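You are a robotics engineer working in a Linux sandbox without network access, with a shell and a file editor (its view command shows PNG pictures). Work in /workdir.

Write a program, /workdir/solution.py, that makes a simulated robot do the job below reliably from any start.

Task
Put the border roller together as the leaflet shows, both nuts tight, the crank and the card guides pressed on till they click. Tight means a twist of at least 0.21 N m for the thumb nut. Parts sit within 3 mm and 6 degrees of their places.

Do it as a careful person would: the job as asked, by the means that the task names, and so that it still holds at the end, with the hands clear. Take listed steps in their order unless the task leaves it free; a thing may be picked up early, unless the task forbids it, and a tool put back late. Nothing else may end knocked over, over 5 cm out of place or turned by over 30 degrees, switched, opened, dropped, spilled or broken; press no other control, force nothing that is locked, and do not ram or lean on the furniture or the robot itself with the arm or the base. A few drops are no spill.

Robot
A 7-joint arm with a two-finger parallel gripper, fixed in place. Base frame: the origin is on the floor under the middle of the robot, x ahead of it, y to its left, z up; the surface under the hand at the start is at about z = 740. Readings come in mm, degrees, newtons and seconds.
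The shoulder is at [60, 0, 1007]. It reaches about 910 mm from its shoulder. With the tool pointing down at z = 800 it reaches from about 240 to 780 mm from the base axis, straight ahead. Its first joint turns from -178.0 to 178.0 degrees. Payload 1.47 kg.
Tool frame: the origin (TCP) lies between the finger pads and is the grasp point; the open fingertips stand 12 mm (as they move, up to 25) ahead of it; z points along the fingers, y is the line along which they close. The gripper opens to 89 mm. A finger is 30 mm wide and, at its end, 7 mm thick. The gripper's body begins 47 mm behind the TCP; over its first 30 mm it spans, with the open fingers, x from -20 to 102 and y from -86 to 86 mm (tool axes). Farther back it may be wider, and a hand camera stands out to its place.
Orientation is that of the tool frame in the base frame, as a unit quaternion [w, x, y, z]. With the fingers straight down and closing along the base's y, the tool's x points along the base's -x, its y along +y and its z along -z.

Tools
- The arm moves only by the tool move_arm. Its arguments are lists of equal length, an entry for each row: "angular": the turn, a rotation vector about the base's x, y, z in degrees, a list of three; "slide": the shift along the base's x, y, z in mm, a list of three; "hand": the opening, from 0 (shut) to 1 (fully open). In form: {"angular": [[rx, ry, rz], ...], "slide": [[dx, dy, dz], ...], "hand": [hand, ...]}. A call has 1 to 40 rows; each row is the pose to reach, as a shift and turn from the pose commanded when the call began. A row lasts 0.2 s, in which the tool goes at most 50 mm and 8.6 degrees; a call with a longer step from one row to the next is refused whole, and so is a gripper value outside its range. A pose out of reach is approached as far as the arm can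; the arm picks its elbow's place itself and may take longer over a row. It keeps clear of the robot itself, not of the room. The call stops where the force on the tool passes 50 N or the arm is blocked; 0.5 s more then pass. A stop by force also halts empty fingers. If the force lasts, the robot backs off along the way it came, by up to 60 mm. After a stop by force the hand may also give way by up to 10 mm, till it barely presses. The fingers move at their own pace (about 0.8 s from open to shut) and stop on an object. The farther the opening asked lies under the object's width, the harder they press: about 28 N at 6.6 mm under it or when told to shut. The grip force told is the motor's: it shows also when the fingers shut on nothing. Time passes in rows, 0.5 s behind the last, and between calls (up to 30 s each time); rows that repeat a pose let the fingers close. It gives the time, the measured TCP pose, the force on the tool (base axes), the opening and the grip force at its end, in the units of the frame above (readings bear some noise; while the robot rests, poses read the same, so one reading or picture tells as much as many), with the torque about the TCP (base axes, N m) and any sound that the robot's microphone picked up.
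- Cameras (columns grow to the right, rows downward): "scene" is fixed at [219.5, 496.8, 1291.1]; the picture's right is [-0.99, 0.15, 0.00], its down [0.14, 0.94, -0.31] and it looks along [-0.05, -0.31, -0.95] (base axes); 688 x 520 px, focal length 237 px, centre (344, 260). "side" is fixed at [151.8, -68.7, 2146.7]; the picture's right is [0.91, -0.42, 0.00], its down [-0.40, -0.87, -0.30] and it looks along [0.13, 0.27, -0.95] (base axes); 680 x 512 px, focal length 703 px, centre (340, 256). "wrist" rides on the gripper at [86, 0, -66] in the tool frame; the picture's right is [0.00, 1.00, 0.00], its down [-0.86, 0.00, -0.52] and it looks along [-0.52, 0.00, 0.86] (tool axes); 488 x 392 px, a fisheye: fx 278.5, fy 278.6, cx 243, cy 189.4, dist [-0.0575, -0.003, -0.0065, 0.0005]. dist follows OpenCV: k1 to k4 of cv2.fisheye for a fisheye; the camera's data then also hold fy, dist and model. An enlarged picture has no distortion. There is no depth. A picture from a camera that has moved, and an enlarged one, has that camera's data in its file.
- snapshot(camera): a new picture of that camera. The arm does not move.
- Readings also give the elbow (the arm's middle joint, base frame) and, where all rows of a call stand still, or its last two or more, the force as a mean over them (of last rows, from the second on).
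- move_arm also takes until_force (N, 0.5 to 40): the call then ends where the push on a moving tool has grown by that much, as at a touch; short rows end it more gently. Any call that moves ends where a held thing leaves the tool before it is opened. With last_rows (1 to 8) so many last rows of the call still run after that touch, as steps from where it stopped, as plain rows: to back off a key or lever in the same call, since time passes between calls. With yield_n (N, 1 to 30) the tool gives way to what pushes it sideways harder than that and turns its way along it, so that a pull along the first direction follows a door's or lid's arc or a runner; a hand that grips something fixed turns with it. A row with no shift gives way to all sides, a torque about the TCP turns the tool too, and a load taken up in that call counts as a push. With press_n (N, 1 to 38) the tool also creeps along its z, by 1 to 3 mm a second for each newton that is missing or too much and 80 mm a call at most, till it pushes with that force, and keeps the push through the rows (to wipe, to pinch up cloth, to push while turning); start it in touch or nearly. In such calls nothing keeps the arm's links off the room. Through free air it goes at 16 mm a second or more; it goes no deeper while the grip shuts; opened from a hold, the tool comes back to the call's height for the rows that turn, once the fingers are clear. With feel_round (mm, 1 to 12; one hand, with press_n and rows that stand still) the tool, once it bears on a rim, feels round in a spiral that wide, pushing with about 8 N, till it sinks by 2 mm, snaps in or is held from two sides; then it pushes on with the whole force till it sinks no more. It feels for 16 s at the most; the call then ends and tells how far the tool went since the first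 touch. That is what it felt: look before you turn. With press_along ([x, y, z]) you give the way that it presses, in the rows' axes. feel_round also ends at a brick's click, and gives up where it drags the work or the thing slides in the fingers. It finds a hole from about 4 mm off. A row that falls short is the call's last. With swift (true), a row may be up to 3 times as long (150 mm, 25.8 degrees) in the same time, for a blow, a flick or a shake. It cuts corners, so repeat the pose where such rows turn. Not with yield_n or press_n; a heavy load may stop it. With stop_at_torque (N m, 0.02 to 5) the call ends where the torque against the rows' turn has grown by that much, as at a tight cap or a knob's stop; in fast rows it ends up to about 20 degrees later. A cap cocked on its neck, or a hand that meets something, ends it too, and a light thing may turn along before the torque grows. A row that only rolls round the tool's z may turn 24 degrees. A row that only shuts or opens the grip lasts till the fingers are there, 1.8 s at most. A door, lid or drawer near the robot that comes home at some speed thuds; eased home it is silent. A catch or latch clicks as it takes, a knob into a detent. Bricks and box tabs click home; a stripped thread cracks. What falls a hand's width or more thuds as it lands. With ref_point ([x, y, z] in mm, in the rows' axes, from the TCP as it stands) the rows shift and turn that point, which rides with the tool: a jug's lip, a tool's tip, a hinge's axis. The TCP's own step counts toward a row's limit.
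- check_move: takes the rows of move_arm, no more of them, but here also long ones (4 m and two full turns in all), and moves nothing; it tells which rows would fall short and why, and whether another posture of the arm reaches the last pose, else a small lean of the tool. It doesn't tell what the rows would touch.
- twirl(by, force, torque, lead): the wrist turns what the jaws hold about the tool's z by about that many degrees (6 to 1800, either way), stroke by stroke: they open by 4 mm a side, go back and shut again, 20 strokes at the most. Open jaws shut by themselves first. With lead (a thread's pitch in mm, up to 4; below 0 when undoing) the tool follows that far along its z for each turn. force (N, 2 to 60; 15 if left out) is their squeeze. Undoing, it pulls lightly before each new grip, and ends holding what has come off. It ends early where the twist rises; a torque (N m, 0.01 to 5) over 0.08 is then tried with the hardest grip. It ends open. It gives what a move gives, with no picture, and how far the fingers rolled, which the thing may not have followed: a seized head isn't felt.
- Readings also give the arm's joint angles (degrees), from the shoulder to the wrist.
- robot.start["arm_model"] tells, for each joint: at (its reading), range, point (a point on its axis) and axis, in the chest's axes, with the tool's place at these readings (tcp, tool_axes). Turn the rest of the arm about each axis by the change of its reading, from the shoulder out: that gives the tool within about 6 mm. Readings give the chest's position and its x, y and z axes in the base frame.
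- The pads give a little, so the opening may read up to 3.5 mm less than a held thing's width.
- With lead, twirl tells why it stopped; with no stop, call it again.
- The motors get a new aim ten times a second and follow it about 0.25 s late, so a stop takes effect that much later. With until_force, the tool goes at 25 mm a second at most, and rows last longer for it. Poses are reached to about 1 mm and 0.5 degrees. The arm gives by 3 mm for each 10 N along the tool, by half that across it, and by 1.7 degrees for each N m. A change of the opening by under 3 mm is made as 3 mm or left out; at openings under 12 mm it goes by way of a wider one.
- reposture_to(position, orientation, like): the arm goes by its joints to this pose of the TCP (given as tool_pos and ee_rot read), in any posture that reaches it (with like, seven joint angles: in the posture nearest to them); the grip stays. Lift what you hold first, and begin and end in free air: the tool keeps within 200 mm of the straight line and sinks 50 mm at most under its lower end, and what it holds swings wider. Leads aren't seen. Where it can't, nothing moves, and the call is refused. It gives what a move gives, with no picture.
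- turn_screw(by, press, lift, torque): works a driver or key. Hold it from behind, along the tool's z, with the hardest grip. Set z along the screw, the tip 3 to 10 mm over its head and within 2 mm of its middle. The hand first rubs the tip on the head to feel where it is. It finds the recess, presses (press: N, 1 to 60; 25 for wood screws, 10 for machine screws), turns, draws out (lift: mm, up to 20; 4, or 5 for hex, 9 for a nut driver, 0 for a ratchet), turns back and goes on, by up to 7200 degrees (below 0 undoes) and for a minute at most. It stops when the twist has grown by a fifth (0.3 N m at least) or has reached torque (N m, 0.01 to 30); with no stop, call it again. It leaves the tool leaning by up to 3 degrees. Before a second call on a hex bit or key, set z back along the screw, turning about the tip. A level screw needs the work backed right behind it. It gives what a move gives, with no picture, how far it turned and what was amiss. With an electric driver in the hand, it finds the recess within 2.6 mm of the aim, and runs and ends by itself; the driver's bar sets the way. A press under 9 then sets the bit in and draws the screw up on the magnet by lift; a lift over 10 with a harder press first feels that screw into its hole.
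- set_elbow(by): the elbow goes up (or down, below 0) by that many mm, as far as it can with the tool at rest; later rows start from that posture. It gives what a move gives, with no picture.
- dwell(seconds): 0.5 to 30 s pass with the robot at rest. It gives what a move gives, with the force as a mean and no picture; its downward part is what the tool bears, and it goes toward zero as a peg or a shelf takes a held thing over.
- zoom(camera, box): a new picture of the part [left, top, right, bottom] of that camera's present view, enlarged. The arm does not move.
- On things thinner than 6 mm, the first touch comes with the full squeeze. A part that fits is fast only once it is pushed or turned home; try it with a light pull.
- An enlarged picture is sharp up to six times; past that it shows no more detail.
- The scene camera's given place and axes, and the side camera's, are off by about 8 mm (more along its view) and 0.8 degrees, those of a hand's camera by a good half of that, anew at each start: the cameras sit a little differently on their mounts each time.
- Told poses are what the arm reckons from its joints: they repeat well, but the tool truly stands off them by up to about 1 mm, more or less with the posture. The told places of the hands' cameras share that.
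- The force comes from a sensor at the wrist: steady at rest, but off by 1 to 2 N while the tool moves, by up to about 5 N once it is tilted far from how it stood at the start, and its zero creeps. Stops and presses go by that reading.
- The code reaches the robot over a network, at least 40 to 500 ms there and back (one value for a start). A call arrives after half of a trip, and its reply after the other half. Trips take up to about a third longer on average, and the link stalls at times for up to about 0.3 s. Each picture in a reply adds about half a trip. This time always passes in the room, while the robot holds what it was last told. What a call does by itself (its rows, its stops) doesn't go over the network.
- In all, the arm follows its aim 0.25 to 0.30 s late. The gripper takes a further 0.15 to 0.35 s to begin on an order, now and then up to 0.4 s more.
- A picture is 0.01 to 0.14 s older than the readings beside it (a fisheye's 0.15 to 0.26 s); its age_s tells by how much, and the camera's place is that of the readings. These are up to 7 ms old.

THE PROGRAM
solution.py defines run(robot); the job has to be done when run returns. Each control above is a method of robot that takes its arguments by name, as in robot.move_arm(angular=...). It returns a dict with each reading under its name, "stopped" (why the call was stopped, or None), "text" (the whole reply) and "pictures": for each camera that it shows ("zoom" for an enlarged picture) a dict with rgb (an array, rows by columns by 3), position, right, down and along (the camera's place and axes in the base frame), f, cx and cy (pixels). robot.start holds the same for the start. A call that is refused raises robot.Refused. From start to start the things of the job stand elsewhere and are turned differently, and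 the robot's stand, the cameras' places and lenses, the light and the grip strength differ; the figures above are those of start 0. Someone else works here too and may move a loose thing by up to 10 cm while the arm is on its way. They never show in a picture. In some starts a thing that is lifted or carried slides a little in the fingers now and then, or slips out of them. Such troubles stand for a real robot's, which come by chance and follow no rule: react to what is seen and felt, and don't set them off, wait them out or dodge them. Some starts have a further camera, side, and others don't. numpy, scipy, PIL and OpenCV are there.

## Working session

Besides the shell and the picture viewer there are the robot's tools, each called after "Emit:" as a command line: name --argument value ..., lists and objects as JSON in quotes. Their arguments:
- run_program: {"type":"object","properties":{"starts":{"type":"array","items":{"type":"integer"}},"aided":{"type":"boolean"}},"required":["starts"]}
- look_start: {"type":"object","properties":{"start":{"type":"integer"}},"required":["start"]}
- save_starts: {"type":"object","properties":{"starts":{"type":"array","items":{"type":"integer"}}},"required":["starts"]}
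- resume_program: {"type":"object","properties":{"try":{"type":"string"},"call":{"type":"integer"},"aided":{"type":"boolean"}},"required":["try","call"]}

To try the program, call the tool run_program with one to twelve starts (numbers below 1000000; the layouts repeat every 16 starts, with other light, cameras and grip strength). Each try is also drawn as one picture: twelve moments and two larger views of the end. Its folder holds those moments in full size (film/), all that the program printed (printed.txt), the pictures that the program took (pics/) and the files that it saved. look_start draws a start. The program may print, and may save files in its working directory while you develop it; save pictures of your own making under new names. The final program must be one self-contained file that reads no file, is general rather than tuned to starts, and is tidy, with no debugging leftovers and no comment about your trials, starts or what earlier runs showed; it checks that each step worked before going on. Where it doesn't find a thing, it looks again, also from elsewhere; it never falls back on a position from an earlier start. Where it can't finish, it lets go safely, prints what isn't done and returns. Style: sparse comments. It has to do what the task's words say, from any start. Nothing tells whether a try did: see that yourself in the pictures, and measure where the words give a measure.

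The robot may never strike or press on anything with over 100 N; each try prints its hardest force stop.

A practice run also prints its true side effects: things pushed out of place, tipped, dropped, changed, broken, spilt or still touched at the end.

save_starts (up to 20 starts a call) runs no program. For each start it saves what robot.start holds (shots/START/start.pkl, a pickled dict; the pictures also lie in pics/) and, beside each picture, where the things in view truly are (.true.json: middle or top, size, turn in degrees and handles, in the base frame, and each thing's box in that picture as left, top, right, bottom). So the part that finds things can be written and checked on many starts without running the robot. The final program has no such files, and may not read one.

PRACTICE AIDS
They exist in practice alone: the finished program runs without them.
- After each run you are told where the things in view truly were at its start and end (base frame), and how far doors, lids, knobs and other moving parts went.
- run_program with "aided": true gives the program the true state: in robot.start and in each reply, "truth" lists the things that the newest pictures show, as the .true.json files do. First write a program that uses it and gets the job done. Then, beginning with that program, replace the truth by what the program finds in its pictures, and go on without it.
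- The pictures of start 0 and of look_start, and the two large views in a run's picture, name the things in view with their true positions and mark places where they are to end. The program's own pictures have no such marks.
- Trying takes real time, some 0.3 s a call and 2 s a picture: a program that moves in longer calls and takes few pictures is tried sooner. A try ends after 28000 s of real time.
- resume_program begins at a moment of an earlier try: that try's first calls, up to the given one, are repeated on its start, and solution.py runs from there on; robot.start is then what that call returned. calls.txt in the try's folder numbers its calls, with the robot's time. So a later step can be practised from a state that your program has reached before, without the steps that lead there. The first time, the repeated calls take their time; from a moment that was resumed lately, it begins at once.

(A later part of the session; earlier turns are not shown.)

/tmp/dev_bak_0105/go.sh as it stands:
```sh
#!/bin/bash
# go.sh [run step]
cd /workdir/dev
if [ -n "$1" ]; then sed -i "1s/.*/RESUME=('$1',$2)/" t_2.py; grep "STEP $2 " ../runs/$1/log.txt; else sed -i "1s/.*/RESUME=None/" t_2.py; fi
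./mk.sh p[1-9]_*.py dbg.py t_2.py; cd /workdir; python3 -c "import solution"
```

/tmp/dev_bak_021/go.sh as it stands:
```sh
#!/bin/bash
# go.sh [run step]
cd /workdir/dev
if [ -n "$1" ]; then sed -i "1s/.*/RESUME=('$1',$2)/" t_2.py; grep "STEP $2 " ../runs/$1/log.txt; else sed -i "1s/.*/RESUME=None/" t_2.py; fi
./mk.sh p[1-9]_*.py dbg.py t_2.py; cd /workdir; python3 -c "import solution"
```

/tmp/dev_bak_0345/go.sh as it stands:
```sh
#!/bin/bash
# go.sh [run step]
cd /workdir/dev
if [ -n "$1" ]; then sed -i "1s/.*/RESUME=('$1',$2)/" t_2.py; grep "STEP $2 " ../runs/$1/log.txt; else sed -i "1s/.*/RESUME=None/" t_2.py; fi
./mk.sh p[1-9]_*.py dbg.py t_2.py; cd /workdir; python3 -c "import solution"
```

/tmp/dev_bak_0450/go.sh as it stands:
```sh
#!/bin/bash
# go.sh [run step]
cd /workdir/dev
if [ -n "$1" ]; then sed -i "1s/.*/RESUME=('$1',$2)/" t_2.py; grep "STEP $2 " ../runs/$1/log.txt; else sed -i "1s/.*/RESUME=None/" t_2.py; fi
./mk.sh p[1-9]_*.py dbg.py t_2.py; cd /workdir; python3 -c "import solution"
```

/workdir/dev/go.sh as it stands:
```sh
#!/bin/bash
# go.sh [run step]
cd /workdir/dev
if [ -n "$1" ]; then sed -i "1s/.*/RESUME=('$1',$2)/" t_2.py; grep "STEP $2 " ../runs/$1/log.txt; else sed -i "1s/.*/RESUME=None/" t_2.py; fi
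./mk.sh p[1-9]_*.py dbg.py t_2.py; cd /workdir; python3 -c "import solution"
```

Emit:
run_program --starts '[143,144,145,146,147,148,149,150,151,152,153,154]' --aided false

```text
start 143: the program ran to its end; ended at 709 s after 389 calls; force stops 0; side effects: press exit table on the floor; picture: runs/035_start143/film.png
truly, at the start (base frame, mm): roller base middle [513.0, 298.0, 798.0], turned -80.0 degrees; bearing block middle [593.0, 540.0, 759.0], turned -116.0 degrees; bearing block middle [307.0, 516.0, 759.0], turned 31.0 degrees; bearing block middle [187.0, 550.0, 758.0], turned 161.0 degrees; bearing block middle [366.0, 635.0, 759.0], turned -59.0 degrees; pressure pad middle [703.0, 329.0, 750.0], turned -60.0 degrees; pressure pad middle [656.0, -11.0, 750.0], turned -176.0 degrees; plain roller middle [689.0, 144.0, 766.0], turned 42.0 degrees; dotted roller middle [739.0, 179.0, 766.0], turned 42.0 degrees; feed table middle [436.0, 477.0, 766.0], turned 102.0 degrees; exit table middle [236.0, 689.0, 760.0], turned -144.0 degrees; top bridge middle [462.0, 580.0, 752.0], turned -48.0 degrees; card guide middle [654.0, 340.0, 753.0], turned 172.0 degrees; card guide middle [396.0, 385.0, 753.0], turned 17.0 degrees; thumb nut middle [814.0, 84.0, 755.0], turned 78.0 degrees; thumb nut middle [749.0, 42.0, 755.0], turned 54.0 degrees
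truly, at the end (base frame, mm): roller base middle [513.0, 298.0, 798.0], turned -80.0 degrees; bearing block middle [504.0, 352.0, 777.0], turned -80.0 degrees; bearing block middle [524.0, 244.0, 777.0], turned 100.0 degrees; bearing block middle [186.0, 550.0, 757.0], turned 160.0 degrees; bearing block middle [366.0, 635.0, 759.0], turned -59.0 degrees; pressure pad middle [703.0, 329.0, 750.0], turned -60.0 degrees; pressure pad middle [656.0, -11.0, 750.0], turned -176.0 degrees; plain roller middle [514.0, 298.0, 785.0], turned 10.0 degrees; dotted roller middle [739.0, 178.0, 766.0], turned 42.0 degrees; feed table middle [460.0, 289.0, 777.0], turned 100.0 degrees; exit table middle [404.0, 306.0, 20.0], turned 33.0 degrees; top bridge middle [462.0, 580.0, 752.0], turned -48.0 degrees; card guide middle [654.0, 339.0, 753.0], turned -94.0 degrees; card guide middle [396.0, 384.0, 753.0], turned -78.0 degrees; thumb nut middle [814.0, 84.0, 755.0], turned 78.0 degrees; thumb nut middle [749.0, 42.0, 755.0], turned 54.0 degrees
With the exit table: there is no free way.
Stopped: no exit table is to be had. Not done: exit table, card guide, card guide, bearing block, bearing block, dotted roller, pressure pad, pressure pad, top bridge, thumb nut, thumb nut, crank

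start 144: the program ran to its end; ended at 1318 s after 555 calls; force stops 0; side effects: none; picture: runs/035_start144/film.png
truly, at the start (base frame, mm): roller base middle [359.0, 303.0, 798.0], turned 52.0 degrees; bearing block middle [354.0, 506.0, 759.0], turned -23.0 degrees; bearing block middle [87.0, 451.0, 759.0], turned 80.0 degrees; bearing block middle [59.0, 399.0, 759.0], turned -124.0 degrees; bearing block middle [27.0, 495.0, 759.0], turned -95.0 degrees; pressure pad middle [178.0, 303.0, 750.0], turned 30.0 degrees; pressure pad middle [563.0, -14.0, 750.0], turned -49.0 degrees; plain roller middle [497.0, 129.0, 766.0], turned 45.0 degrees; dotted roller middle [546.0, 166.0, 766.0], turned 45.0 degrees; feed table middle [255.0, 418.0, 766.0], turned 140.0 degrees; exit table middle [112.0, 562.0, 766.0], turned 89.0 degrees; top bridge middle [243.0, 648.0, 752.0], turned 54.0 degrees; card guide middle [154.0, 358.0, 753.0], turned 138.0 degrees; card guide middle [486.0, 332.0, 753.0], turned -136.0 degrees; thumb nut middle [463.0, -35.0, 755.0], turned 153.0 degrees; thumb nut middle [480.0, 32.0, 755.0], turned 71.0 degrees
truly, at the end (base frame, mm): roller base middle [359.0, 304.0, 798.0], turned 52.0 degrees; bearing block middle [325.0, 261.0, 777.0], turned 52.0 degrees; bearing block middle [394.0, 347.0, 777.0], turned 51.0 degrees; bearing block middle [325.0, 260.0, 804.0], turned -128.0 degrees; bearing block middle [394.0, 347.0, 804.0], turned -129.0 degrees; pressure pad middle [325.0, 261.0, 821.0], turned -129.0 degrees; pressure pad middle [393.0, 347.0, 821.0], turned 50.0 degrees; plain roller middle [360.0, 304.0, 785.0], turned -38.0 degrees; dotted roller middle [364.0, 309.0, 811.0], turned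 141.0 degrees; feed table middle [402.0, 271.0, 777.0], turned 52.0 degrees; exit table middle [317.0, 337.0, 777.0], turned 51.0 degrees; top bridge middle [359.0, 304.0, 831.0], turned 52.0 degrees; card guide middle [416.0, 289.0, 803.0], turned 62.0 degrees; card guide middle [387.0, 252.0, 803.0], turned -63.0 degrees; thumb nut middle [338.0, 250.0, 846.0], turned 36.0 degrees; thumb nut middle [380.0, 357.0, 846.0], turned 115.0 degrees
The border roller is assembled.

start 145: the program ran to its end; ended at 1369 s after 569 calls; force stops 0; side effects: none; picture: runs/035_start145/film.png
truly, at the start (base frame, mm): roller base middle [376.0, 348.0, 798.0], turned -45.0 degrees; bearing block middle [271.0, 442.0, 759.0], turned -80.0 degrees; bearing block middle [140.0, 609.0, 759.0], turned 59.0 degrees; bearing block middle [67.0, 413.0, 759.0], turned -156.0 degrees; bearing block middle [190.0, 421.0, 759.0], turned -128.0 degrees; pressure pad middle [314.0, 168.0, 750.0], turned -69.0 degrees; pressure pad middle [492.0, 78.0, 750.0], turned 138.0 degrees; plain roller middle [520.0, 138.0, 766.0], turned 45.0 degrees; dotted roller middle [568.0, 175.0, 766.0], turned 45.0 degrees; feed table middle [253.0, 269.0, 766.0], turned 107.0 degrees; exit table middle [53.0, 552.0, 763.0], turned 135.0 degrees; top bridge middle [259.0, 606.0, 752.0], turned -28.0 degrees; card guide middle [611.0, 306.0, 753.0], turned 123.0 degrees; card guide middle [367.0, 467.0, 753.0], turned -69.0 degrees; thumb nut middle [465.0, 21.0, 755.0], turned 161.0 degrees; thumb nut middle [588.0, -19.0, 749.0], turned 74.0 degrees
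truly, at the end (base frame, mm): roller base middle [376.0, 348.0, 798.0], turned -45.0 degrees; bearing block middle [338.0, 387.0, 777.0], turned 135.0 degrees; bearing block middle [416.0, 309.0, 804.0], turned -45.0 degrees; bearing block middle [415.0, 308.0, 777.0], turned 135.0 degrees; bearing block middle [338.0, 387.0, 804.0], turned -45.0 degrees; pressure pad middle [338.0, 387.0, 821.0], turned -45.0 degrees; pressure pad middle [415.0, 309.0, 821.0], turned -45.0 degrees; plain roller middle [376.0, 348.0, 785.0], turned -135.0 degrees; dotted roller middle [382.0, 343.0, 812.0], turned -135.0 degrees; feed table middle [338.0, 310.0, 777.0], turned -45.0 degrees; exit table middle [415.0, 386.0, 777.0], turned -45.0 degrees; top bridge middle [376.0, 348.0, 831.0], turned 135.0 degrees; card guide middle [321.0, 327.0, 803.0], turned 6.0 degrees; card guide middle [355.0, 293.0, 803.0], turned 65.0 degrees; thumb nut middle [427.0, 321.0, 846.0], turned 22.0 degrees; thumb nut middle [325.0, 375.0, 846.0], turned 76.0 degrees
The border roller is assembled.

start 146: the program ran to its end; ended at 1375 s after 612 calls; force stops 0; side effects: none; picture: runs/035_start146/film.png
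truly, at the start (base frame, mm): roller base middle [433.0, 336.0, 798.0], turned 134.0 degrees; bearing block middle [397.0, 525.0, 759.0], turned -98.0 degrees; bearing block middle [72.0, 589.0, 758.0], turned 70.0 degrees; bearing block middle [125.0, 426.0, 759.0], turned 148.0 degrees; bearing block middle [116.0, 519.0, 759.0], turned 35.0 degrees; pressure pad middle [415.0, 166.0, 750.0], turned -50.0 degrees; pressure pad middle [692.0, 112.0, 750.0], turned -79.0 degrees; plain roller middle [544.0, 156.0, 766.0], turned 46.0 degrees; dotted roller middle [592.0, 193.0, 766.0], turned 46.0 degrees; feed table middle [245.0, 380.0, 766.0], turned 135.0 degrees; exit table middle [237.0, 533.0, 766.0], turned -29.0 degrees; top bridge middle [278.0, 656.0, 752.0], turned -97.0 degrees; card guide middle [321.0, 363.0, 753.0], turned 112.0 degrees; card guide middle [367.0, 570.0, 753.0], turned -13.0 degrees; thumb nut middle [711.0, 248.0, 755.0], turned -38.0 degrees; thumb nut middle [566.0, -17.0, 755.0], turned -34.0 degrees
truly, at the end (base frame, mm): roller base middle [433.0, 336.0, 798.0], turned 133.0 degrees; bearing block middle [395.0, 377.0, 777.0], turned -47.0 degrees; bearing block middle [471.0, 297.0, 804.0], turned 134.0 degrees; bearing block middle [471.0, 296.0, 777.0], turned -47.0 degrees; bearing block middle [395.0, 376.0, 804.0], turned 134.0 degrees; pressure pad middle [395.0, 376.0, 821.0], turned 134.0 degrees; pressure pad middle [470.0, 296.0, 821.0], turned 134.0 degrees; plain roller middle [433.0, 337.0, 785.0], turned -137.0 degrees; dotted roller middle [428.0, 342.0, 811.0], turned 44.0 degrees; feed table middle [472.0, 374.0, 777.0], turned 133.0 degrees; exit table middle [394.0, 299.0, 777.0], turned 134.0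 degrees; top bridge middle [433.0, 337.0, 831.0], turned -46.0 degrees; card guide middle [489.0, 356.0, 803.0], turned 22.0 degrees; card guide middle [456.0, 391.0, 803.0], turned 61.0 degrees; thumb nut middle [383.0, 364.0, 846.0], turned -93.0 degrees; thumb nut middle [483.0, 308.0, 846.0], turned -103.0 degrees
The border roller is assembled.

start 147: the program ran to its end; ended at 1342 s after 651 calls; force stops 0; side effects: none; picture: runs/035_start147/film.png
truly, at the start (base frame, mm): roller base middle [399.0, 380.0, 798.0], turned -47.0 degrees; bearing block middle [476.0, 271.0, 759.0], turned -150.0 degrees; bearing block middle [235.0, 682.0, 759.0], turned -85.0 degrees; bearing block middle [42.0, 541.0, 759.0], turned 104.0 degrees; bearing block middle [221.0, 597.0, 759.0], turned 176.0 degrees; pressure pad middle [339.0, 214.0, 750.0], turned -15.0 degrees; pressure pad middle [526.0, -13.0, 750.0], turned -178.0 degrees; plain roller middle [534.0, 165.0, 766.0], turned 43.0 degrees; dotted roller middle [584.0, 199.0, 766.0], turned 43.0 degrees; feed table middle [269.0, 478.0, 766.0], turned -47.0 degrees; exit table middle [137.0, 640.0, 763.0], turned 126.0 degrees; top bridge middle [331.0, 566.0, 752.0], turned -122.0 degrees; card guide middle [385.0, 517.0, 753.0], turned -5.0 degrees; card guide middle [606.0, 340.0, 753.0], turned 151.0 degrees; thumb nut middle [701.0, 165.0, 755.0], turned -46.0 degrees; thumb nut middle [665.0, 211.0, 755.0], turned 132.0 degrees
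truly, at the end (base frame, mm): roller base middle [399.0, 380.0, 798.0], turned -48.0 degrees; bearing block middle [363.0, 420.0, 804.0], turned 133.0 degrees; bearing block middle [362.0, 421.0, 777.0], turned 132.0 degrees; bearing block middle [436.0, 340.0, 804.0], turned 133.0 degrees; bearing block middle [436.0, 339.0, 777.0], turned 132.0 degrees; pressure pad middle [437.0, 339.0, 821.0], turned -48.0 degrees; pressure pad middle [362.0, 420.0, 821.0], turned 133.0 degrees; plain roller middle [400.0, 380.0, 785.0], turned -138.0 degrees; dotted roller middle [405.0, 374.0, 811.0], turned -137.0 degrees; feed table middle [359.0, 344.0, 777.0], turned -48.0 degrees; exit table middle [439.0, 416.0, 777.0], turned -48.0 degrees; top bridge middle [399.0, 381.0, 831.0], turned 132.0 degrees; card guide middle [343.0, 361.0, 803.0], turned 27.0 degrees; card guide middle [376.0, 326.0, 803.0], turned 40.0 degrees; thumb nut middle [449.0, 351.0, 846.0], turned 118.0 degrees; thumb nut middle [350.0, 409.0, 846.0], turned -84.0 degrees
The border roller is assembled.

start 148: the program ran to its end; ended at 1479 s after 655 calls; force stops 0; side effects: none; picture: runs/035_start148/film.png
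truly, at the start (base frame, mm): roller base middle [514.0, 330.0, 798.0], turned -47.0 degrees; bearing block middle [498.0, 165.0, 759.0], turned -134.0 degrees; bearing block middle [218.0, 554.0, 759.0], turned -145.0 degrees; bearing block middle [269.0, 433.0, 759.0], turned 113.0 degrees; bearing block middle [187.0, 483.0, 759.0], turned 57.0 degrees; pressure pad middle [711.0, 307.0, 750.0], turned 18.0 degrees; pressure pad middle [607.0, 60.0, 750.0], turned -173.0 degrees; plain roller middle [651.0, 116.0, 766.0], turned 43.0 degrees; dotted roller middle [701.0, 151.0, 766.0], turned 43.0 degrees; feed table middle [404.0, 410.0, 766.0], turned -146.0 degrees; exit table middle [341.0, 487.0, 766.0], turned 66.0 degrees; top bridge middle [431.0, 621.0, 752.0], turned -143.0 degrees; card guide middle [516.0, 467.0, 753.0], turned -73.0 degrees; card guide middle [452.0, 216.0, 753.0], turned 141.0 degrees; thumb nut middle [828.0, 183.0, 755.0], turned 64.0 degrees; thumb nut middle [627.0, -3.0, 755.0], turned -104.0 degrees
truly, at the end (base frame, mm): roller base middle [515.0, 331.0, 798.0], turned -47.0 degrees; bearing block middle [477.0, 371.0, 777.0], turned -47.0 degrees; bearing block middle [552.0, 290.0, 804.0], turned 133.0 degrees; bearing block middle [478.0, 371.0, 804.0], turned 133.0 degrees; bearing block middle [552.0, 291.0, 777.0], turned 133.0 degrees; pressure pad middle [478.0, 371.0, 821.0], turned 133.0 degrees; pressure pad middle [552.0, 290.0, 821.0], turned -47.0 degrees; plain roller middle [515.0, 331.0, 785.0], turned 43.0 degrees; dotted roller middle [520.0, 325.0, 811.0], turned -137.0 degrees; feed table middle [475.0, 294.0, 777.0], turned -47.0 degrees; exit table middle [555.0, 367.0, 777.0], turned 133.0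 degrees; top bridge middle [515.0, 330.0, 831.0], turned -47.0 degrees; card guide middle [459.0, 311.0, 803.0], turned 23.0 degrees; card guide middle [492.0, 276.0, 803.0], turned -1.0 degrees; thumb nut middle [465.0, 359.0, 846.0], turned -37.0 degrees; thumb nut middle [565.0, 302.0, 846.0], turned 173.0 degrees
The border roller is assembled.

start 149: the program ran to its end; ended at 1362 s after 582 calls; force stops 0; side effects: none; picture: runs/035_start149/film.png
truly, at the start (base frame, mm): roller base middle [472.0, 302.0, 798.0], turned -44.0 degrees; bearing block middle [530.0, 193.0, 759.0], turned 161.0 degrees; bearing block middle [205.0, 363.0, 759.0], turned -54.0 degrees; bearing block middle [388.0, 596.0, 759.0], turned 79.0 degrees; bearing block middle [195.0, 452.0, 759.0], turned -165.0 degrees; pressure pad middle [533.0, 104.0, 750.0], turned -168.0 degrees; pressure pad middle [747.0, 129.0, 750.0], turned 53.0 degrees; plain roller middle [620.0, 95.0, 766.0], turned 46.0 degrees; dotted roller middle [667.0, 132.0, 766.0], turned 46.0 degrees; feed table middle [393.0, 446.0, 766.0], turned -128.0 degrees; exit table middle [79.0, 458.0, 763.0], turned 59.0 degrees; top bridge middle [189.0, 550.0, 752.0], turned -42.0 degrees; card guide middle [305.0, 279.0, 753.0], turned 11.0 degrees; card guide middle [467.0, 484.0, 753.0], turned -132.0 degrees; thumb nut middle [551.0, 9.0, 755.0], turned -38.0 degrees; thumb nut middle [672.0, -61.0, 755.0], turned 147.0 degrees
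truly, at the end (base frame, mm): roller base middle [472.0, 302.0, 798.0], turned -44.0 degrees; bearing block middle [433.0, 341.0, 777.0], turned 136.0 degrees; bearing block middle [512.0, 265.0, 777.0], turned -44.0 degrees; bearing block middle [433.0, 341.0, 804.0], turned 136.0 degrees; bearing block middle [512.0, 264.0, 804.0], turned 136.0 degrees; pressure pad middle [511.0, 264.0, 821.0], turned -44.0 degrees; pressure pad middle [433.0, 341.0, 821.0], turned 136.0 degrees; plain roller middle [473.0, 303.0, 785.0], turned 46.0 degrees; dotted roller middle [478.0, 297.0, 811.0], turned -134.0 degrees; feed table middle [435.0, 264.0, 777.0], turned -44.0 degrees; exit table middle [510.0, 341.0, 777.0], turned 136.0 degrees; top bridge middle [472.0, 303.0, 831.0], turned 136.0 degrees; card guide middle [418.0, 281.0, 803.0], turned 4.0 degrees; card guide middle [452.0, 247.0, 803.0], turned 26.0 degrees; thumb nut middle [524.0, 276.0, 846.0], turned -155.0 degrees; thumb nut middle [421.0, 329.0, 846.0], turned 117.0 degrees
The border roller is assembled.

start 150: the program ran to its end; ended at 1216 s after 569 calls; force stops 0; side effects: none; picture: runs/035_start150/film.png
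truly, at the start (base frame, mm): roller base middle [408.0, -111.0, 798.0], turned -24.0 degrees; bearing block middle [348.0, 86.0, 759.0], turned -9.0 degrees; bearing block middle [435.0, 179.0, 759.0], turned 67.0 degrees; bearing block middle [274.0, 167.0, 759.0], turned -63.0 degrees; bearing block middle [347.0, 164.0, 759.0], turned -169.0 degrees; pressure pad middle [371.0, 21.0, 750.0], turned 95.0 degrees; pressure pad middle [425.0, -439.0, 750.0], turned -83.0 degrees; plain roller middle [392.0, -322.0, 766.0], turned 1.0 degrees; dotted roller middle [452.0, -330.0, 766.0], turned 1.0 degrees; feed table middle [436.0, 78.0, 766.0], turned -87.0 degrees; exit table middle [399.0, 283.0, 766.0], turned -20.0 degrees; top bridge middle [511.0, 170.0, 752.0], turned 84.0 degrees; card guide middle [582.0, -140.0, 753.0], turned 9.0 degrees; card guide middle [517.0, 38.0, 753.0], turned 17.0 degrees; thumb nut middle [307.0, -298.0, 755.0], turned -172.0 degrees; thumb nut middle [479.0, -465.0, 755.0], turned -90.0 degrees
truly, at the end (base frame, mm): roller base middle [406.0, -110.0, 798.0], turned -24.0 degrees; bearing block middle [457.0, -133.0, 777.0], turned 155.0 degrees; bearing block middle [356.0, -87.0, 804.0], turned 156.0 degrees; bearing block middle [457.0, -133.0, 804.0], turned 156.0 degrees; bearing block middle [356.0, -87.0, 777.0], turned 156.0 degrees; pressure pad middle [356.0, -87.0, 821.0], turned -25.0 degrees; pressure pad middle [456.0, -133.0, 821.0], turned -25.0 degrees; plain roller middle [407.0, -111.0, 785.0], turned 66.0 degrees; dotted roller middle [413.0, -113.0, 811.0], turned -114.0 degrees; feed table middle [384.0, -159.0, 777.0], turned -24.0 degrees; exit table middle [429.0, -61.0, 777.0], turned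 -25.0 degrees; top bridge middle [407.0, -110.0, 831.0], turned 156.0 degrees; card guide middle [363.0, -150.0, 803.0], turned -26.0 degrees; card guide middle [406.0, -169.0, 803.0], turned -12.0 degrees; thumb nut middle [464.0, -117.0, 846.0], turned 5.0 degrees; thumb nut middle [349.0, -103.0, 846.0], turned 123.0 degrees
The border roller is assembled.

start 151: the program ran to its end; ended at 1309 s after 530 calls; force stops 0; side effects: none; picture: runs/035_start151/film.png
truly, at the start (base frame, mm): roller base middle [434.0, 183.0, 798.0], turned 9.0 degrees; bearing block middle [270.0, 246.0, 759.0], turned -45.0 degrees; bearing block middle [388.0, 397.0, 759.0], turned 23.0 degrees; bearing block middle [244.0, 378.0, 759.0], turned -138.0 degrees; bearing block middle [129.0, 365.0, 759.0], turned -125.0 degrees; pressure pad middle [517.0, 39.0, 750.0], turned 84.0 degrees; pressure pad middle [771.0, 55.0, 750.0], turned 156.0 degrees; plain roller middle [615.0, 26.0, 766.0], turned 45.0 degrees; dotted roller middle [663.0, 63.0, 766.0], turned 45.0 degrees; feed table middle [333.0, 325.0, 766.0], turned -45.0 degrees; exit table middle [145.0, 457.0, 763.0], turned 7.0 degrees; top bridge middle [290.0, 517.0, 752.0], turned 65.0 degrees; card guide middle [686.0, 225.0, 753.0], turned -148.0 degrees; card guide middle [540.0, 273.0, 753.0], turned -3.0 degrees; thumb nut middle [614.0, -164.0, 755.0], turned 103.0 degrees; thumb nut middle [672.0, -122.0, 755.0], turned 123.0 degrees
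truly, at the end (base frame, mm): roller base middle [434.0, 183.0, 798.0], turned 9.0 degrees; bearing block middle [489.0, 192.0, 804.0], turned -171.0 degrees; bearing block middle [380.0, 173.0, 777.0], turned 9.0 degrees; bearing block middle [380.0, 174.0, 804.0], turned -171.0 degrees; bearing block middle [489.0, 191.0, 777.0], turned -171.0 degrees; pressure pad middle [380.0, 174.0, 821.0], turned 9.0 degrees; pressure pad middle [488.0, 191.0, 821.0], turned -171.0 degrees; plain roller middle [435.0, 182.0, 785.0], turned -81.0 degrees; dotted roller middle [442.0, 184.0, 811.0], turned -81.0 degrees; feed table middle [443.0, 129.0, 777.0], turned -171.0 degrees; exit table middle [426.0, 236.0, 777.0], turned 9.0 degrees; top bridge middle [434.0, 183.0, 831.0], turned 9.0 degrees; card guide middle [467.0, 133.0, 803.0], turned -92.0 degrees; card guide middle [419.0, 125.0, 803.0], turned 45.0 degrees; thumb nut middle [485.0, 208.0, 846.0], turned -35.0 degrees; thumb nut middle [382.0, 157.0, 846.0], turned -131.0 degrees
With the card guide: the part slipped out of the fingers.
The border roller is assembled.

start 152: the program ran to its end; ended at 1434 s after 564 calls; force stops 0; side effects: none; picture: runs/035_start152/film.png
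truly, at the start (base frame, mm): roller base middle [506.0, 274.0, 798.0], turned -43.0 degrees; bearing block middle [404.0, 160.0, 759.0], turned -43.0 degrees; bearing block middle [122.0, 393.0, 759.0], turned -61.0 degrees; bearing block middle [326.0, 564.0, 759.0], turned 72.0 degrees; bearing block middle [206.0, 305.0, 759.0], turned 44.0 degrees; pressure pad middle [555.0, 90.0, 750.0], turned 41.0 degrees; pressure pad middle [742.0, -25.0, 750.0], turned -167.0 degrees; plain roller middle [657.0, 70.0, 766.0], turned 47.0 degrees; dotted roller middle [705.0, 108.0, 766.0], turned 47.0 degrees; feed table middle [352.0, 228.0, 766.0], turned -32.0 degrees; exit table middle [227.0, 393.0, 766.0], turned 70.0 degrees; top bridge middle [397.0, 486.0, 752.0], turned -43.0 degrees; card guide middle [486.0, 145.0, 753.0], turned 110.0 degrees; card guide middle [399.0, 383.0, 753.0], turned 126.0 degrees; thumb nut middle [674.0, -93.0, 755.0], turned 72.0 degrees; thumb nut middle [823.0, 141.0, 755.0], turned 106.0 degrees
truly, at the end (base frame, mm): roller base middle [506.0, 274.0, 798.0], turned -43.0 degrees; bearing block middle [546.0, 236.0, 777.0], turned 137.0 degrees; bearing block middle [546.0, 237.0, 804.0], turned 137.0 degrees; bearing block middle [466.0, 312.0, 777.0], turned 137.0 degrees; bearing block middle [466.0, 312.0, 804.0], turned 137.0 degrees; pressure pad middle [547.0, 237.0, 821.0], turned -42.0 degrees; pressure pad middle [466.0, 312.0, 821.0], turned -43.0 degrees; plain roller middle [506.0, 274.0, 785.0], turned -133.0 degrees; dotted roller middle [512.0, 270.0, 811.0], turned -133.0 degrees; feed table middle [470.0, 235.0, 777.0], turned 137.0 degrees; exit table middle [543.0, 313.0, 777.0], turned -43.0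 degrees; top bridge middle [506.0, 275.0, 831.0], turned 136.0 degrees; card guide middle [487.0, 218.0, 803.0], turned 1.0 degrees; card guide middle [452.0, 251.0, 803.0], turned 29.0 degrees; thumb nut middle [558.0, 249.0, 846.0], turned -77.0 degrees; thumb nut middle [454.0, 299.0, 846.0], turned -72.0 degrees
The border roller is assembled.

start 153: the program ran to its end; ended at 1395 s after 555 calls; force stops 0; side effects: none; picture: runs/035_start153/film.png
truly, at the start (base frame, mm): roller base middle [430.0, 327.0, 798.0], turned -46.0 degrees; bearing block middle [243.0, 286.0, 759.0], turned -98.0 degrees; bearing block middle [145.0, 448.0, 759.0], turned 111.0 degrees; bearing block middle [193.0, 612.0, 759.0], turned -89.0 degrees; bearing block middle [75.0, 431.0, 759.0], turned 70.0 degrees; pressure pad middle [402.0, 121.0, 750.0], turned -83.0 degrees; pressure pad middle [628.0, 8.0, 750.0], turned -152.0 degrees; plain roller middle [570.0, 115.0, 766.0], turned 44.0 degrees; dotted roller middle [619.0, 150.0, 766.0], turned 44.0 degrees; feed table middle [320.0, 222.0, 766.0], turned 137.0 degrees; exit table middle [128.0, 554.0, 763.0], turned 160.0 degrees; top bridge middle [255.0, 411.0, 752.0], turned -13.0 degrees; card guide middle [649.0, 318.0, 753.0], turned -49.0 degrees; card guide middle [640.0, 264.0, 753.0], turned 58.0 degrees; thumb nut middle [570.0, 37.0, 755.0], turned -2.0 degrees; thumb nut middle [743.0, 114.0, 755.0], turned 107.0 degrees
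truly, at the end (base frame, mm): roller base middle [430.0, 327.0, 798.0], turned -46.0 degrees; bearing block middle [469.0, 287.0, 777.0], turned -46.0 degrees; bearing block middle [469.0, 287.0, 804.0], turned -46.0 degrees; bearing block middle [393.0, 367.0, 804.0], turned 134.0 degrees; bearing block middle [393.0, 367.0, 777.0], turned 134.0 degrees; pressure pad middle [393.0, 366.0, 821.0], turned -46.0 degrees; pressure pad middle [468.0, 287.0, 821.0], turned -47.0 degrees; plain roller middle [431.0, 327.0, 785.0], turned 44.0 degrees; dotted roller middle [436.0, 321.0, 811.0], turned -136.0 degrees; feed table middle [392.0, 290.0, 777.0], turned -46.0 degrees; exit table middle [469.0, 364.0, 777.0], turned -46.0 degrees; top bridge middle [430.0, 327.0, 831.0], turned -46.0 degrees; card guide middle [408.0, 272.0, 803.0], turned 24.0 degrees; card guide middle [375.0, 307.0, 803.0], turned 3.0 degrees; thumb nut middle [481.0, 299.0, 846.0], turned 28.0 degrees; thumb nut middle [380.0, 355.0, 846.0], turned -129.0 degrees
The border roller is assembled.

start 154: the program ran to its end; ended at 1486 s after 701 calls; force stops 0; side effects: none; picture: runs/035_start154/film.png
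truly, at the start (base frame, mm): roller base middle [451.0, 383.0, 798.0], turned -46.0 degrees; bearing block middle [407.0, 243.0, 759.0], turned -166.0 degrees; bearing block middle [164.0, 434.0, 759.0], turned -28.0 degrees; bearing block middle [220.0, 666.0, 759.0], turned -20.0 degrees; bearing block middle [115.0, 538.0, 759.0], turned 32.0 degrees; pressure pad middle [290.0, 349.0, 750.0], turned -151.0 degrees; pressure pad middle [655.0, 13.0, 747.0], turned -48.0 degrees; plain roller middle [593.0, 172.0, 766.0], turned 44.0 degrees; dotted roller middle [642.0, 208.0, 766.0], turned 44.0 degrees; feed table middle [343.0, 465.0, 766.0], turned 76.0 degrees; exit table middle [298.0, 545.0, 766.0], turned -125.0 degrees; top bridge middle [369.0, 697.0, 752.0], turned -63.0 degrees; card guide middle [543.0, 333.0, 753.0], turned 142.0 degrees; card guide middle [459.0, 525.0, 753.0], turned -61.0 degrees; thumb nut middle [579.0, 1.0, 755.0], turned -46.0 degrees; thumb nut middle [754.0, 222.0, 755.0], turned -50.0 degrees
truly, at the end (base frame, mm): roller base middle [451.0, 382.0, 798.0], turned -45.0 degrees; bearing block middle [412.0, 422.0, 777.0], turned 135.0 degrees; bearing block middle [490.0, 343.0, 777.0], turned -45.0 degrees; bearing block middle [412.0, 421.0, 804.0], turned 135.0 degrees; bearing block middle [490.0, 343.0, 804.0], turned 134.0 degrees; pressure pad middle [412.0, 422.0, 821.0], turned -45.0 degrees; pressure pad middle [490.0, 343.0, 821.0], turned -45.0 degrees; plain roller middle [451.0, 383.0, 785.0], turned 45.0 degrees; dotted roller middle [457.0, 377.0, 811.0], turned 45.0 degrees; feed table middle [412.0, 344.0, 777.0], turned 135.0 degrees; exit table middle [489.0, 420.0, 777.0], turned 135.0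 degrees; top bridge middle [451.0, 382.0, 831.0], turned -45.0 degrees; card guide middle [395.0, 361.0, 803.0], turned 72.0 degrees; card guide middle [429.0, 327.0, 803.0], turned 26.0 degrees; thumb nut middle [501.0, 355.0, 846.0], turned -117.0 degrees; thumb nut middle [400.0, 409.0, 846.0], turned 115.0 degrees
The border roller is assembled.
```

View /workdir/runs/035_start143/film.png

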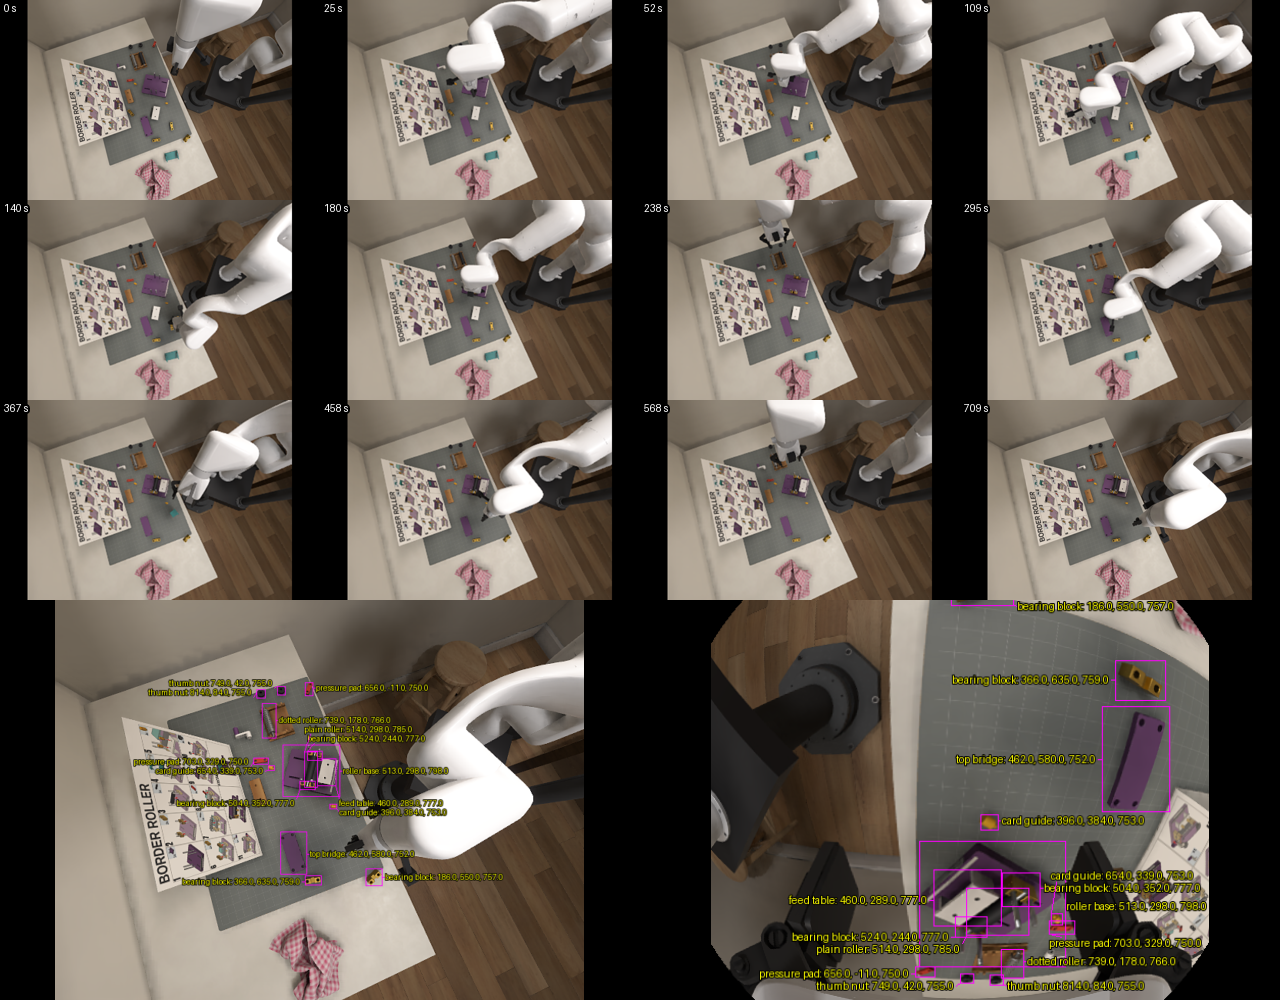

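```bash
cd /workdir/runs/035_start143; ls; ls pics | wc -l; ls film; sed -n '165,260p' calls.txt | cut -c1-210
```

```text
calls.txt
film
film.png
pics
printed.txt
solution.py
202
00_0s.png
01_25s.png
02_52s.png
03_109s.png
04_140s.png
05_180s.png
06_238s.png
07_295s.png
08_367s.png
09_458s.png
10_568s.png
11_709s.png
165 299.4 s move_arm
166 301.4 s reposture_to
167 303.4 s move_arm
168 307.6 s move_arm
169 307.7 s zoom
170 307.9 s zoom
171 310.9 s move_arm
172 312.5 s move_arm
173 315.6 s move_arm
174 317.0 s move_arm
175 318.6 s move_arm
176 318.7 s zoom
177 320.5 s move_arm
178 322.4 s move_arm
179 324.5 s reposture_to
180 325.9 s move_arm
181 326.0 s zoom
182 328.8 s move_arm
183 331.2 s reposture_to
184 333.3 s reposture_to
185 334.8 s move_arm
186 334.9 s zoom
187 337.1 s move_arm
188 338.3 s move_arm
189 339.6 s move_arm
190 341.2 s move_arm
191 343.2 s move_arm
192 345.7 s reposture_to
193 348.0 s reposture_to
194 349.2 s move_arm
195 349.3 s zoom
196 351.7 s move_arm
197 353.5 s move_arm
198 355.2 s move_arm
199 356.8 s move_arm
200 358.4 s move_arm
201 360.5 s reposture_to
202 361.8 s move_arm
203 361.9 s zoom
204 365.7 s reposture_to
205 366.9 s move_arm
206 367.0 s zoom
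207 372.1 s reposture_to
208 373.4 s move_arm
209 373.4 s zoom
210 377.5 s reposture_to
211 378.8 s move_arm
212 378.8 s zoom
213 383.9 s reposture_to
214 385.1 s move_arm
215 385.2 s zoom
216 389.2 s reposture_to
217 390.4 s move_arm
218 390.5 s zoom
219 395.6 s reposture_to
220 397.4 s reposture_to
221 399.4 s move_arm
222 399.5 s zoom
223 401.1 s reposture_to
224 402.3 s move_arm
225 402.4 s zoom
226 405.3 s move_arm
227 405.4 s zoom
228 407.3 s reposture_to
229 408.5 s move_arm
230 408.6 s zoom
231 410.4 s reposture_to
232 411.6 s move_arm
233 411.7 s zoom
234 413.6 s reposture_to
235 414.9 s move_arm
236 414.9 s zoom
237 416.9 s reposture_to
238 418.1 s move_arm
239 418.3 s zoom
240 420.7 s reposture_to
241 421.9 s move_arm
242 422.0 s zoom
243 433.3 s reposture_to
244 435.3 s move_arm
245 435.4 s zoom
246 438.0 s reposture_to
247 439.3 s move_arm
248 439.4 s zoom
249 442.1 s reposture_to
250 444.3 s reposture_to
251 445.6 s move_arm
252 445.7 s zoom
253 454.0 s reposture_to
254 455.2 s move_arm
255 455.3 s zoom
256 457.9 s reposture_to
257 459.1 s move_arm
258 459.2 s zoom
259 461.8 s reposture_to
260 464.2 s reposture_to
```

```bash
cd /workdir/runs/035_start143; ls pics | sed -n '95,150p' | tr '\n' ' '; cat /workdir/dev/mont.py
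```

```text
248_zoom.json 248_zoom.png 252_zoom.json 252_zoom.png 256_zoom.json 256_zoom.png 259_zoom.json 259_zoom.png 261_zoom.json 261_zoom.png 264_zoom.json 264_zoom.png 268_zoom.json 268_zoom.png 271_zoom.json 271_zoom.png 274_zoom.json 274_zoom.png 277_zoom.json 277_zoom.png 281_zoom.json 281_zoom.png 284_zoom.json 284_zoom.png 288_zoom.json 288_zoom.png 291_zoom.json 291_zoom.png 295_zoom.json 295_zoom.png 299_zoom.json 299_zoom.png 303_zoom.json 303_zoom.png 308_zoom.json 308_zoom.png 323_zoom.json 323_zoom.png 325_zoom.json 325_zoom.png 329_zoom.json 329_zoom.png 332_zoom.json 332_zoom.png 334_zoom.json 334_zoom.png 337_zoom.json 337_zoom.png 341_zoom.json 341_zoom.png 344_zoom.json 344_zoom.png 347_zoom.json 347_zoom.png 350_zoom.json 350_zoom.png import cv2,numpy as np,sys,os
# mont.py cols size files...
c=int(sys.argv[1]); s=int(sys.argv[2]); ims=[]
for f in sys.argv[3:]:
    im=cv2.imread(f if f.endswith('.png') else f+'.png'); k=s/max(im.shape[:2]); im=cv2.resize(im,None,fx=k,fy=k,interpolation=cv2.INTER_AREA if k<1 else cv2.INTER_CUBIC)
    g=float(os.environ.get('G',1)); im=(255*(im/255.)**g).astype(np.uint8)
    cv2.putText(im,os.path.basename(f)[:40],(3,14),0,.45,(0,255,255),1); ims.append(im)
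H=max(i.shape[0] for i in ims);W=max(i.shape[1] for i in ims)
ims=[np.pad(i,((0,H-i.shape[0]),(0,W-i.shape[1]),(0,0))) for i in ims]
while len(ims)%c: ims.append(ims[0]*0)
cv2.imwrite('/tmp/m.png',np.vstack([np.hstack(ims[i:i+c]) for i in range(0,len(ims),c)]))
```

View /workdir/runs/035_start143/film/08_367s.png

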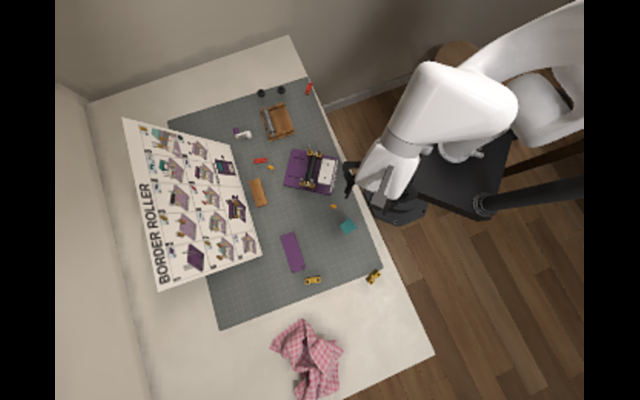

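```bash
cd /workdir/runs/035_start143/pics; ls *.png | awk -F_ '$1>=178 && $1<=360' | tr '\n' ' '; G=0.7 python3 /workdir/dev/mont.py 5 260 $(ls *.png | awk -F_ '$1>=180 && $1<=310'); sed -n '260,345p' ../calls.txt | awk '{printf "%s:%s:%s  ", $1,$2,substr($4,1,4)}'
```

```text
179_zoom.png 183_zoom.png 186_zoom.png 198_zoom.png 199_zoom.png 206_zoom.png 211_zoom.png 217_zoom.png 227_zoom.png 235_zoom.png 239_zoom.png 242_zoom.png 245_zoom.png 248_zoom.png 252_zoom.png 256_zoom.png 259_zoom.png 261_zoom.png 264_zoom.png 268_zoom.png 271_zoom.png 274_zoom.png 277_zoom.png 281_zoom.png 284_zoom.png 288_zoom.png 291_zoom.png 295_zoom.png 299_zoom.png 303_zoom.png 308_zoom.png 323_zoom.png 325_zoom.png 329_zoom.png 332_zoom.png 334_zoom.png 337_zoom.png 341_zoom.png 344_zoom.png 347_zoom.png 350_zoom.png 353_zoom.png 357_zoom.png 260:464.2:repo  261:465.4:move  262:465.5:zoom  263:482.8:repo  264:484.0:move  265:484.1:zoom  266:487.1:move  267:488.7:move  268:491.3:repo  269:492.9:move  270:493.0:zoom  271:494.8:move  272:496.0:move  273:498.0:move  274:499.7:move  275:501.7:move  276:503.4:move  277:505.1:move  278:506.7:move  279:509.8:move  280:510.6:move  281:512.2:move  282:514.7:repo  283:516.0:move  284:516.0:zoom  285:520.7:move  286:520.9:zoom  287:522.9:repo  288:524.5:repo  289:525.7:move  290:525.8:zoom  291:528.2:repo  292:530.2:move  293:530.3:zoom  294:533.2:move  295:533.3:zoom  296:535.1:repo  297:536.4:move  298:536.5:zoom  299:538.1:repo  300:539.3:move  301:539.4:zoom  302:541.3:repo  303:542.6:move  304:542.6:zoom  305:544.6:repo  306:545.9:move  307:545.9:zoom  308:548.5:repo  309:549.7:move  310:549.8:zoom  311:563.4:repo  312:564.7:move  313:564.8:zoom  314:567.5:repo  315:568.8:move  316:568.8:zoom  317:571.7:repo  318:574.0:repo  319:575.2:move  320:575.3:zoom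  321:586.5:repo  322:587.8:move  323:587.9:zoom  324:590.6:repo  325:591.8:move  326:591.9:zoom  327:594.6:repo  328:597.0:repo  329:598.2:move  330:598.3:zoom  331:601.1:repo  332:602.7:repo  333:604.7:move  334:604.8:zoom  335:606.6:repo  336:607.8:move  337:607.9:zoom  338:610.8:move  339:610.9:zoom  340:612.9:repo  341:614.1:move  342:614.2:zoom  343:616.6:repo  344:617.9:move  345:618.0:zoom  
```

View /tmp/m.png

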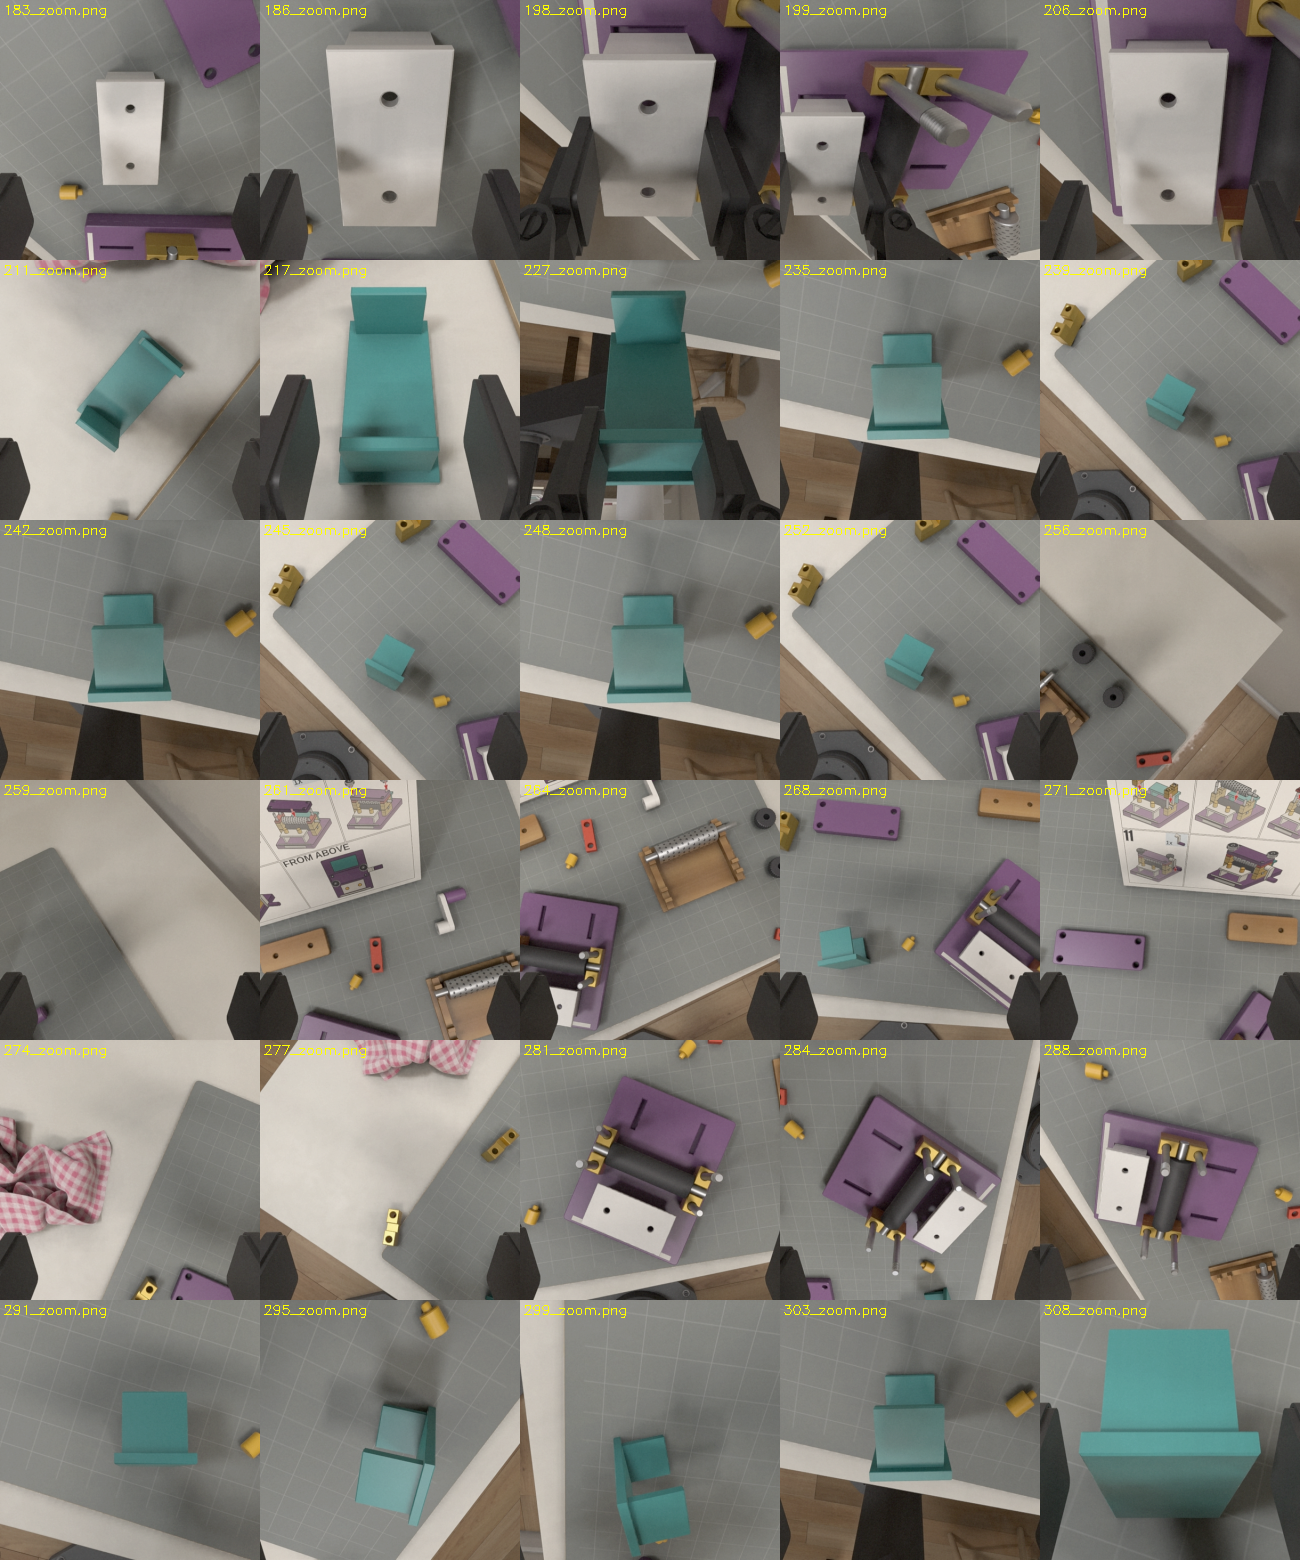

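```bash
cd /workdir/runs/035_start143/pics; G=0.7 python3 /workdir/dev/mont.py 5 260 $(ls *.png | awk -F_ '$1>=308 && $1<=345'); cat 323_zoom.json; echo; cat 308_zoom.json
```

```text
{"position": [545.1, 318.4, 1138.6], "right": [0.5488, -0.836, 0.0003], "down": [-0.8326, -0.5465, 0.091], "along": [-0.0758, -0.0502, -0.9959], "f": 780.8, "cx": 237.4, "cy": 251.5, "age_s": 0.221}
{"position": [310.8, 406.1, 939.0], "right": [0.8632, -0.505, 0.0057], "down": [-0.459, -0.7892, -0.408], "along": [0.2105, 0.3496, -0.9129], "f": 772.2, "cx": 237.1, "cy": 93.9, "age_s": 0.198}
```

View /tmp/m.png

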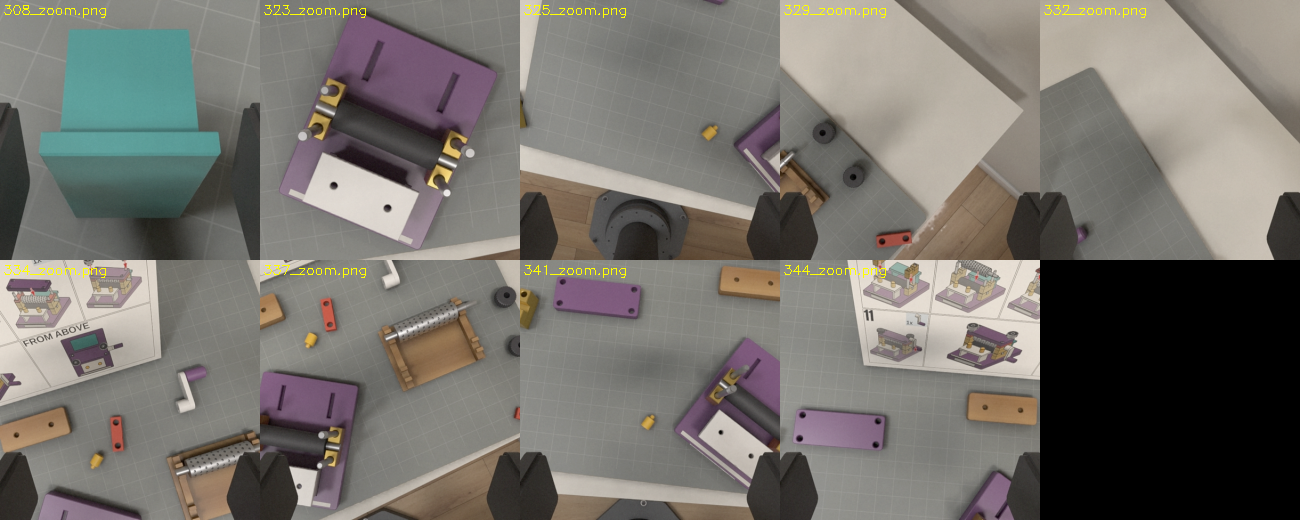

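```bash
cd /workdir && cp solution.py /workdir/final_035.py && cd dev && ./go.sh
```

```text
(no output)
```

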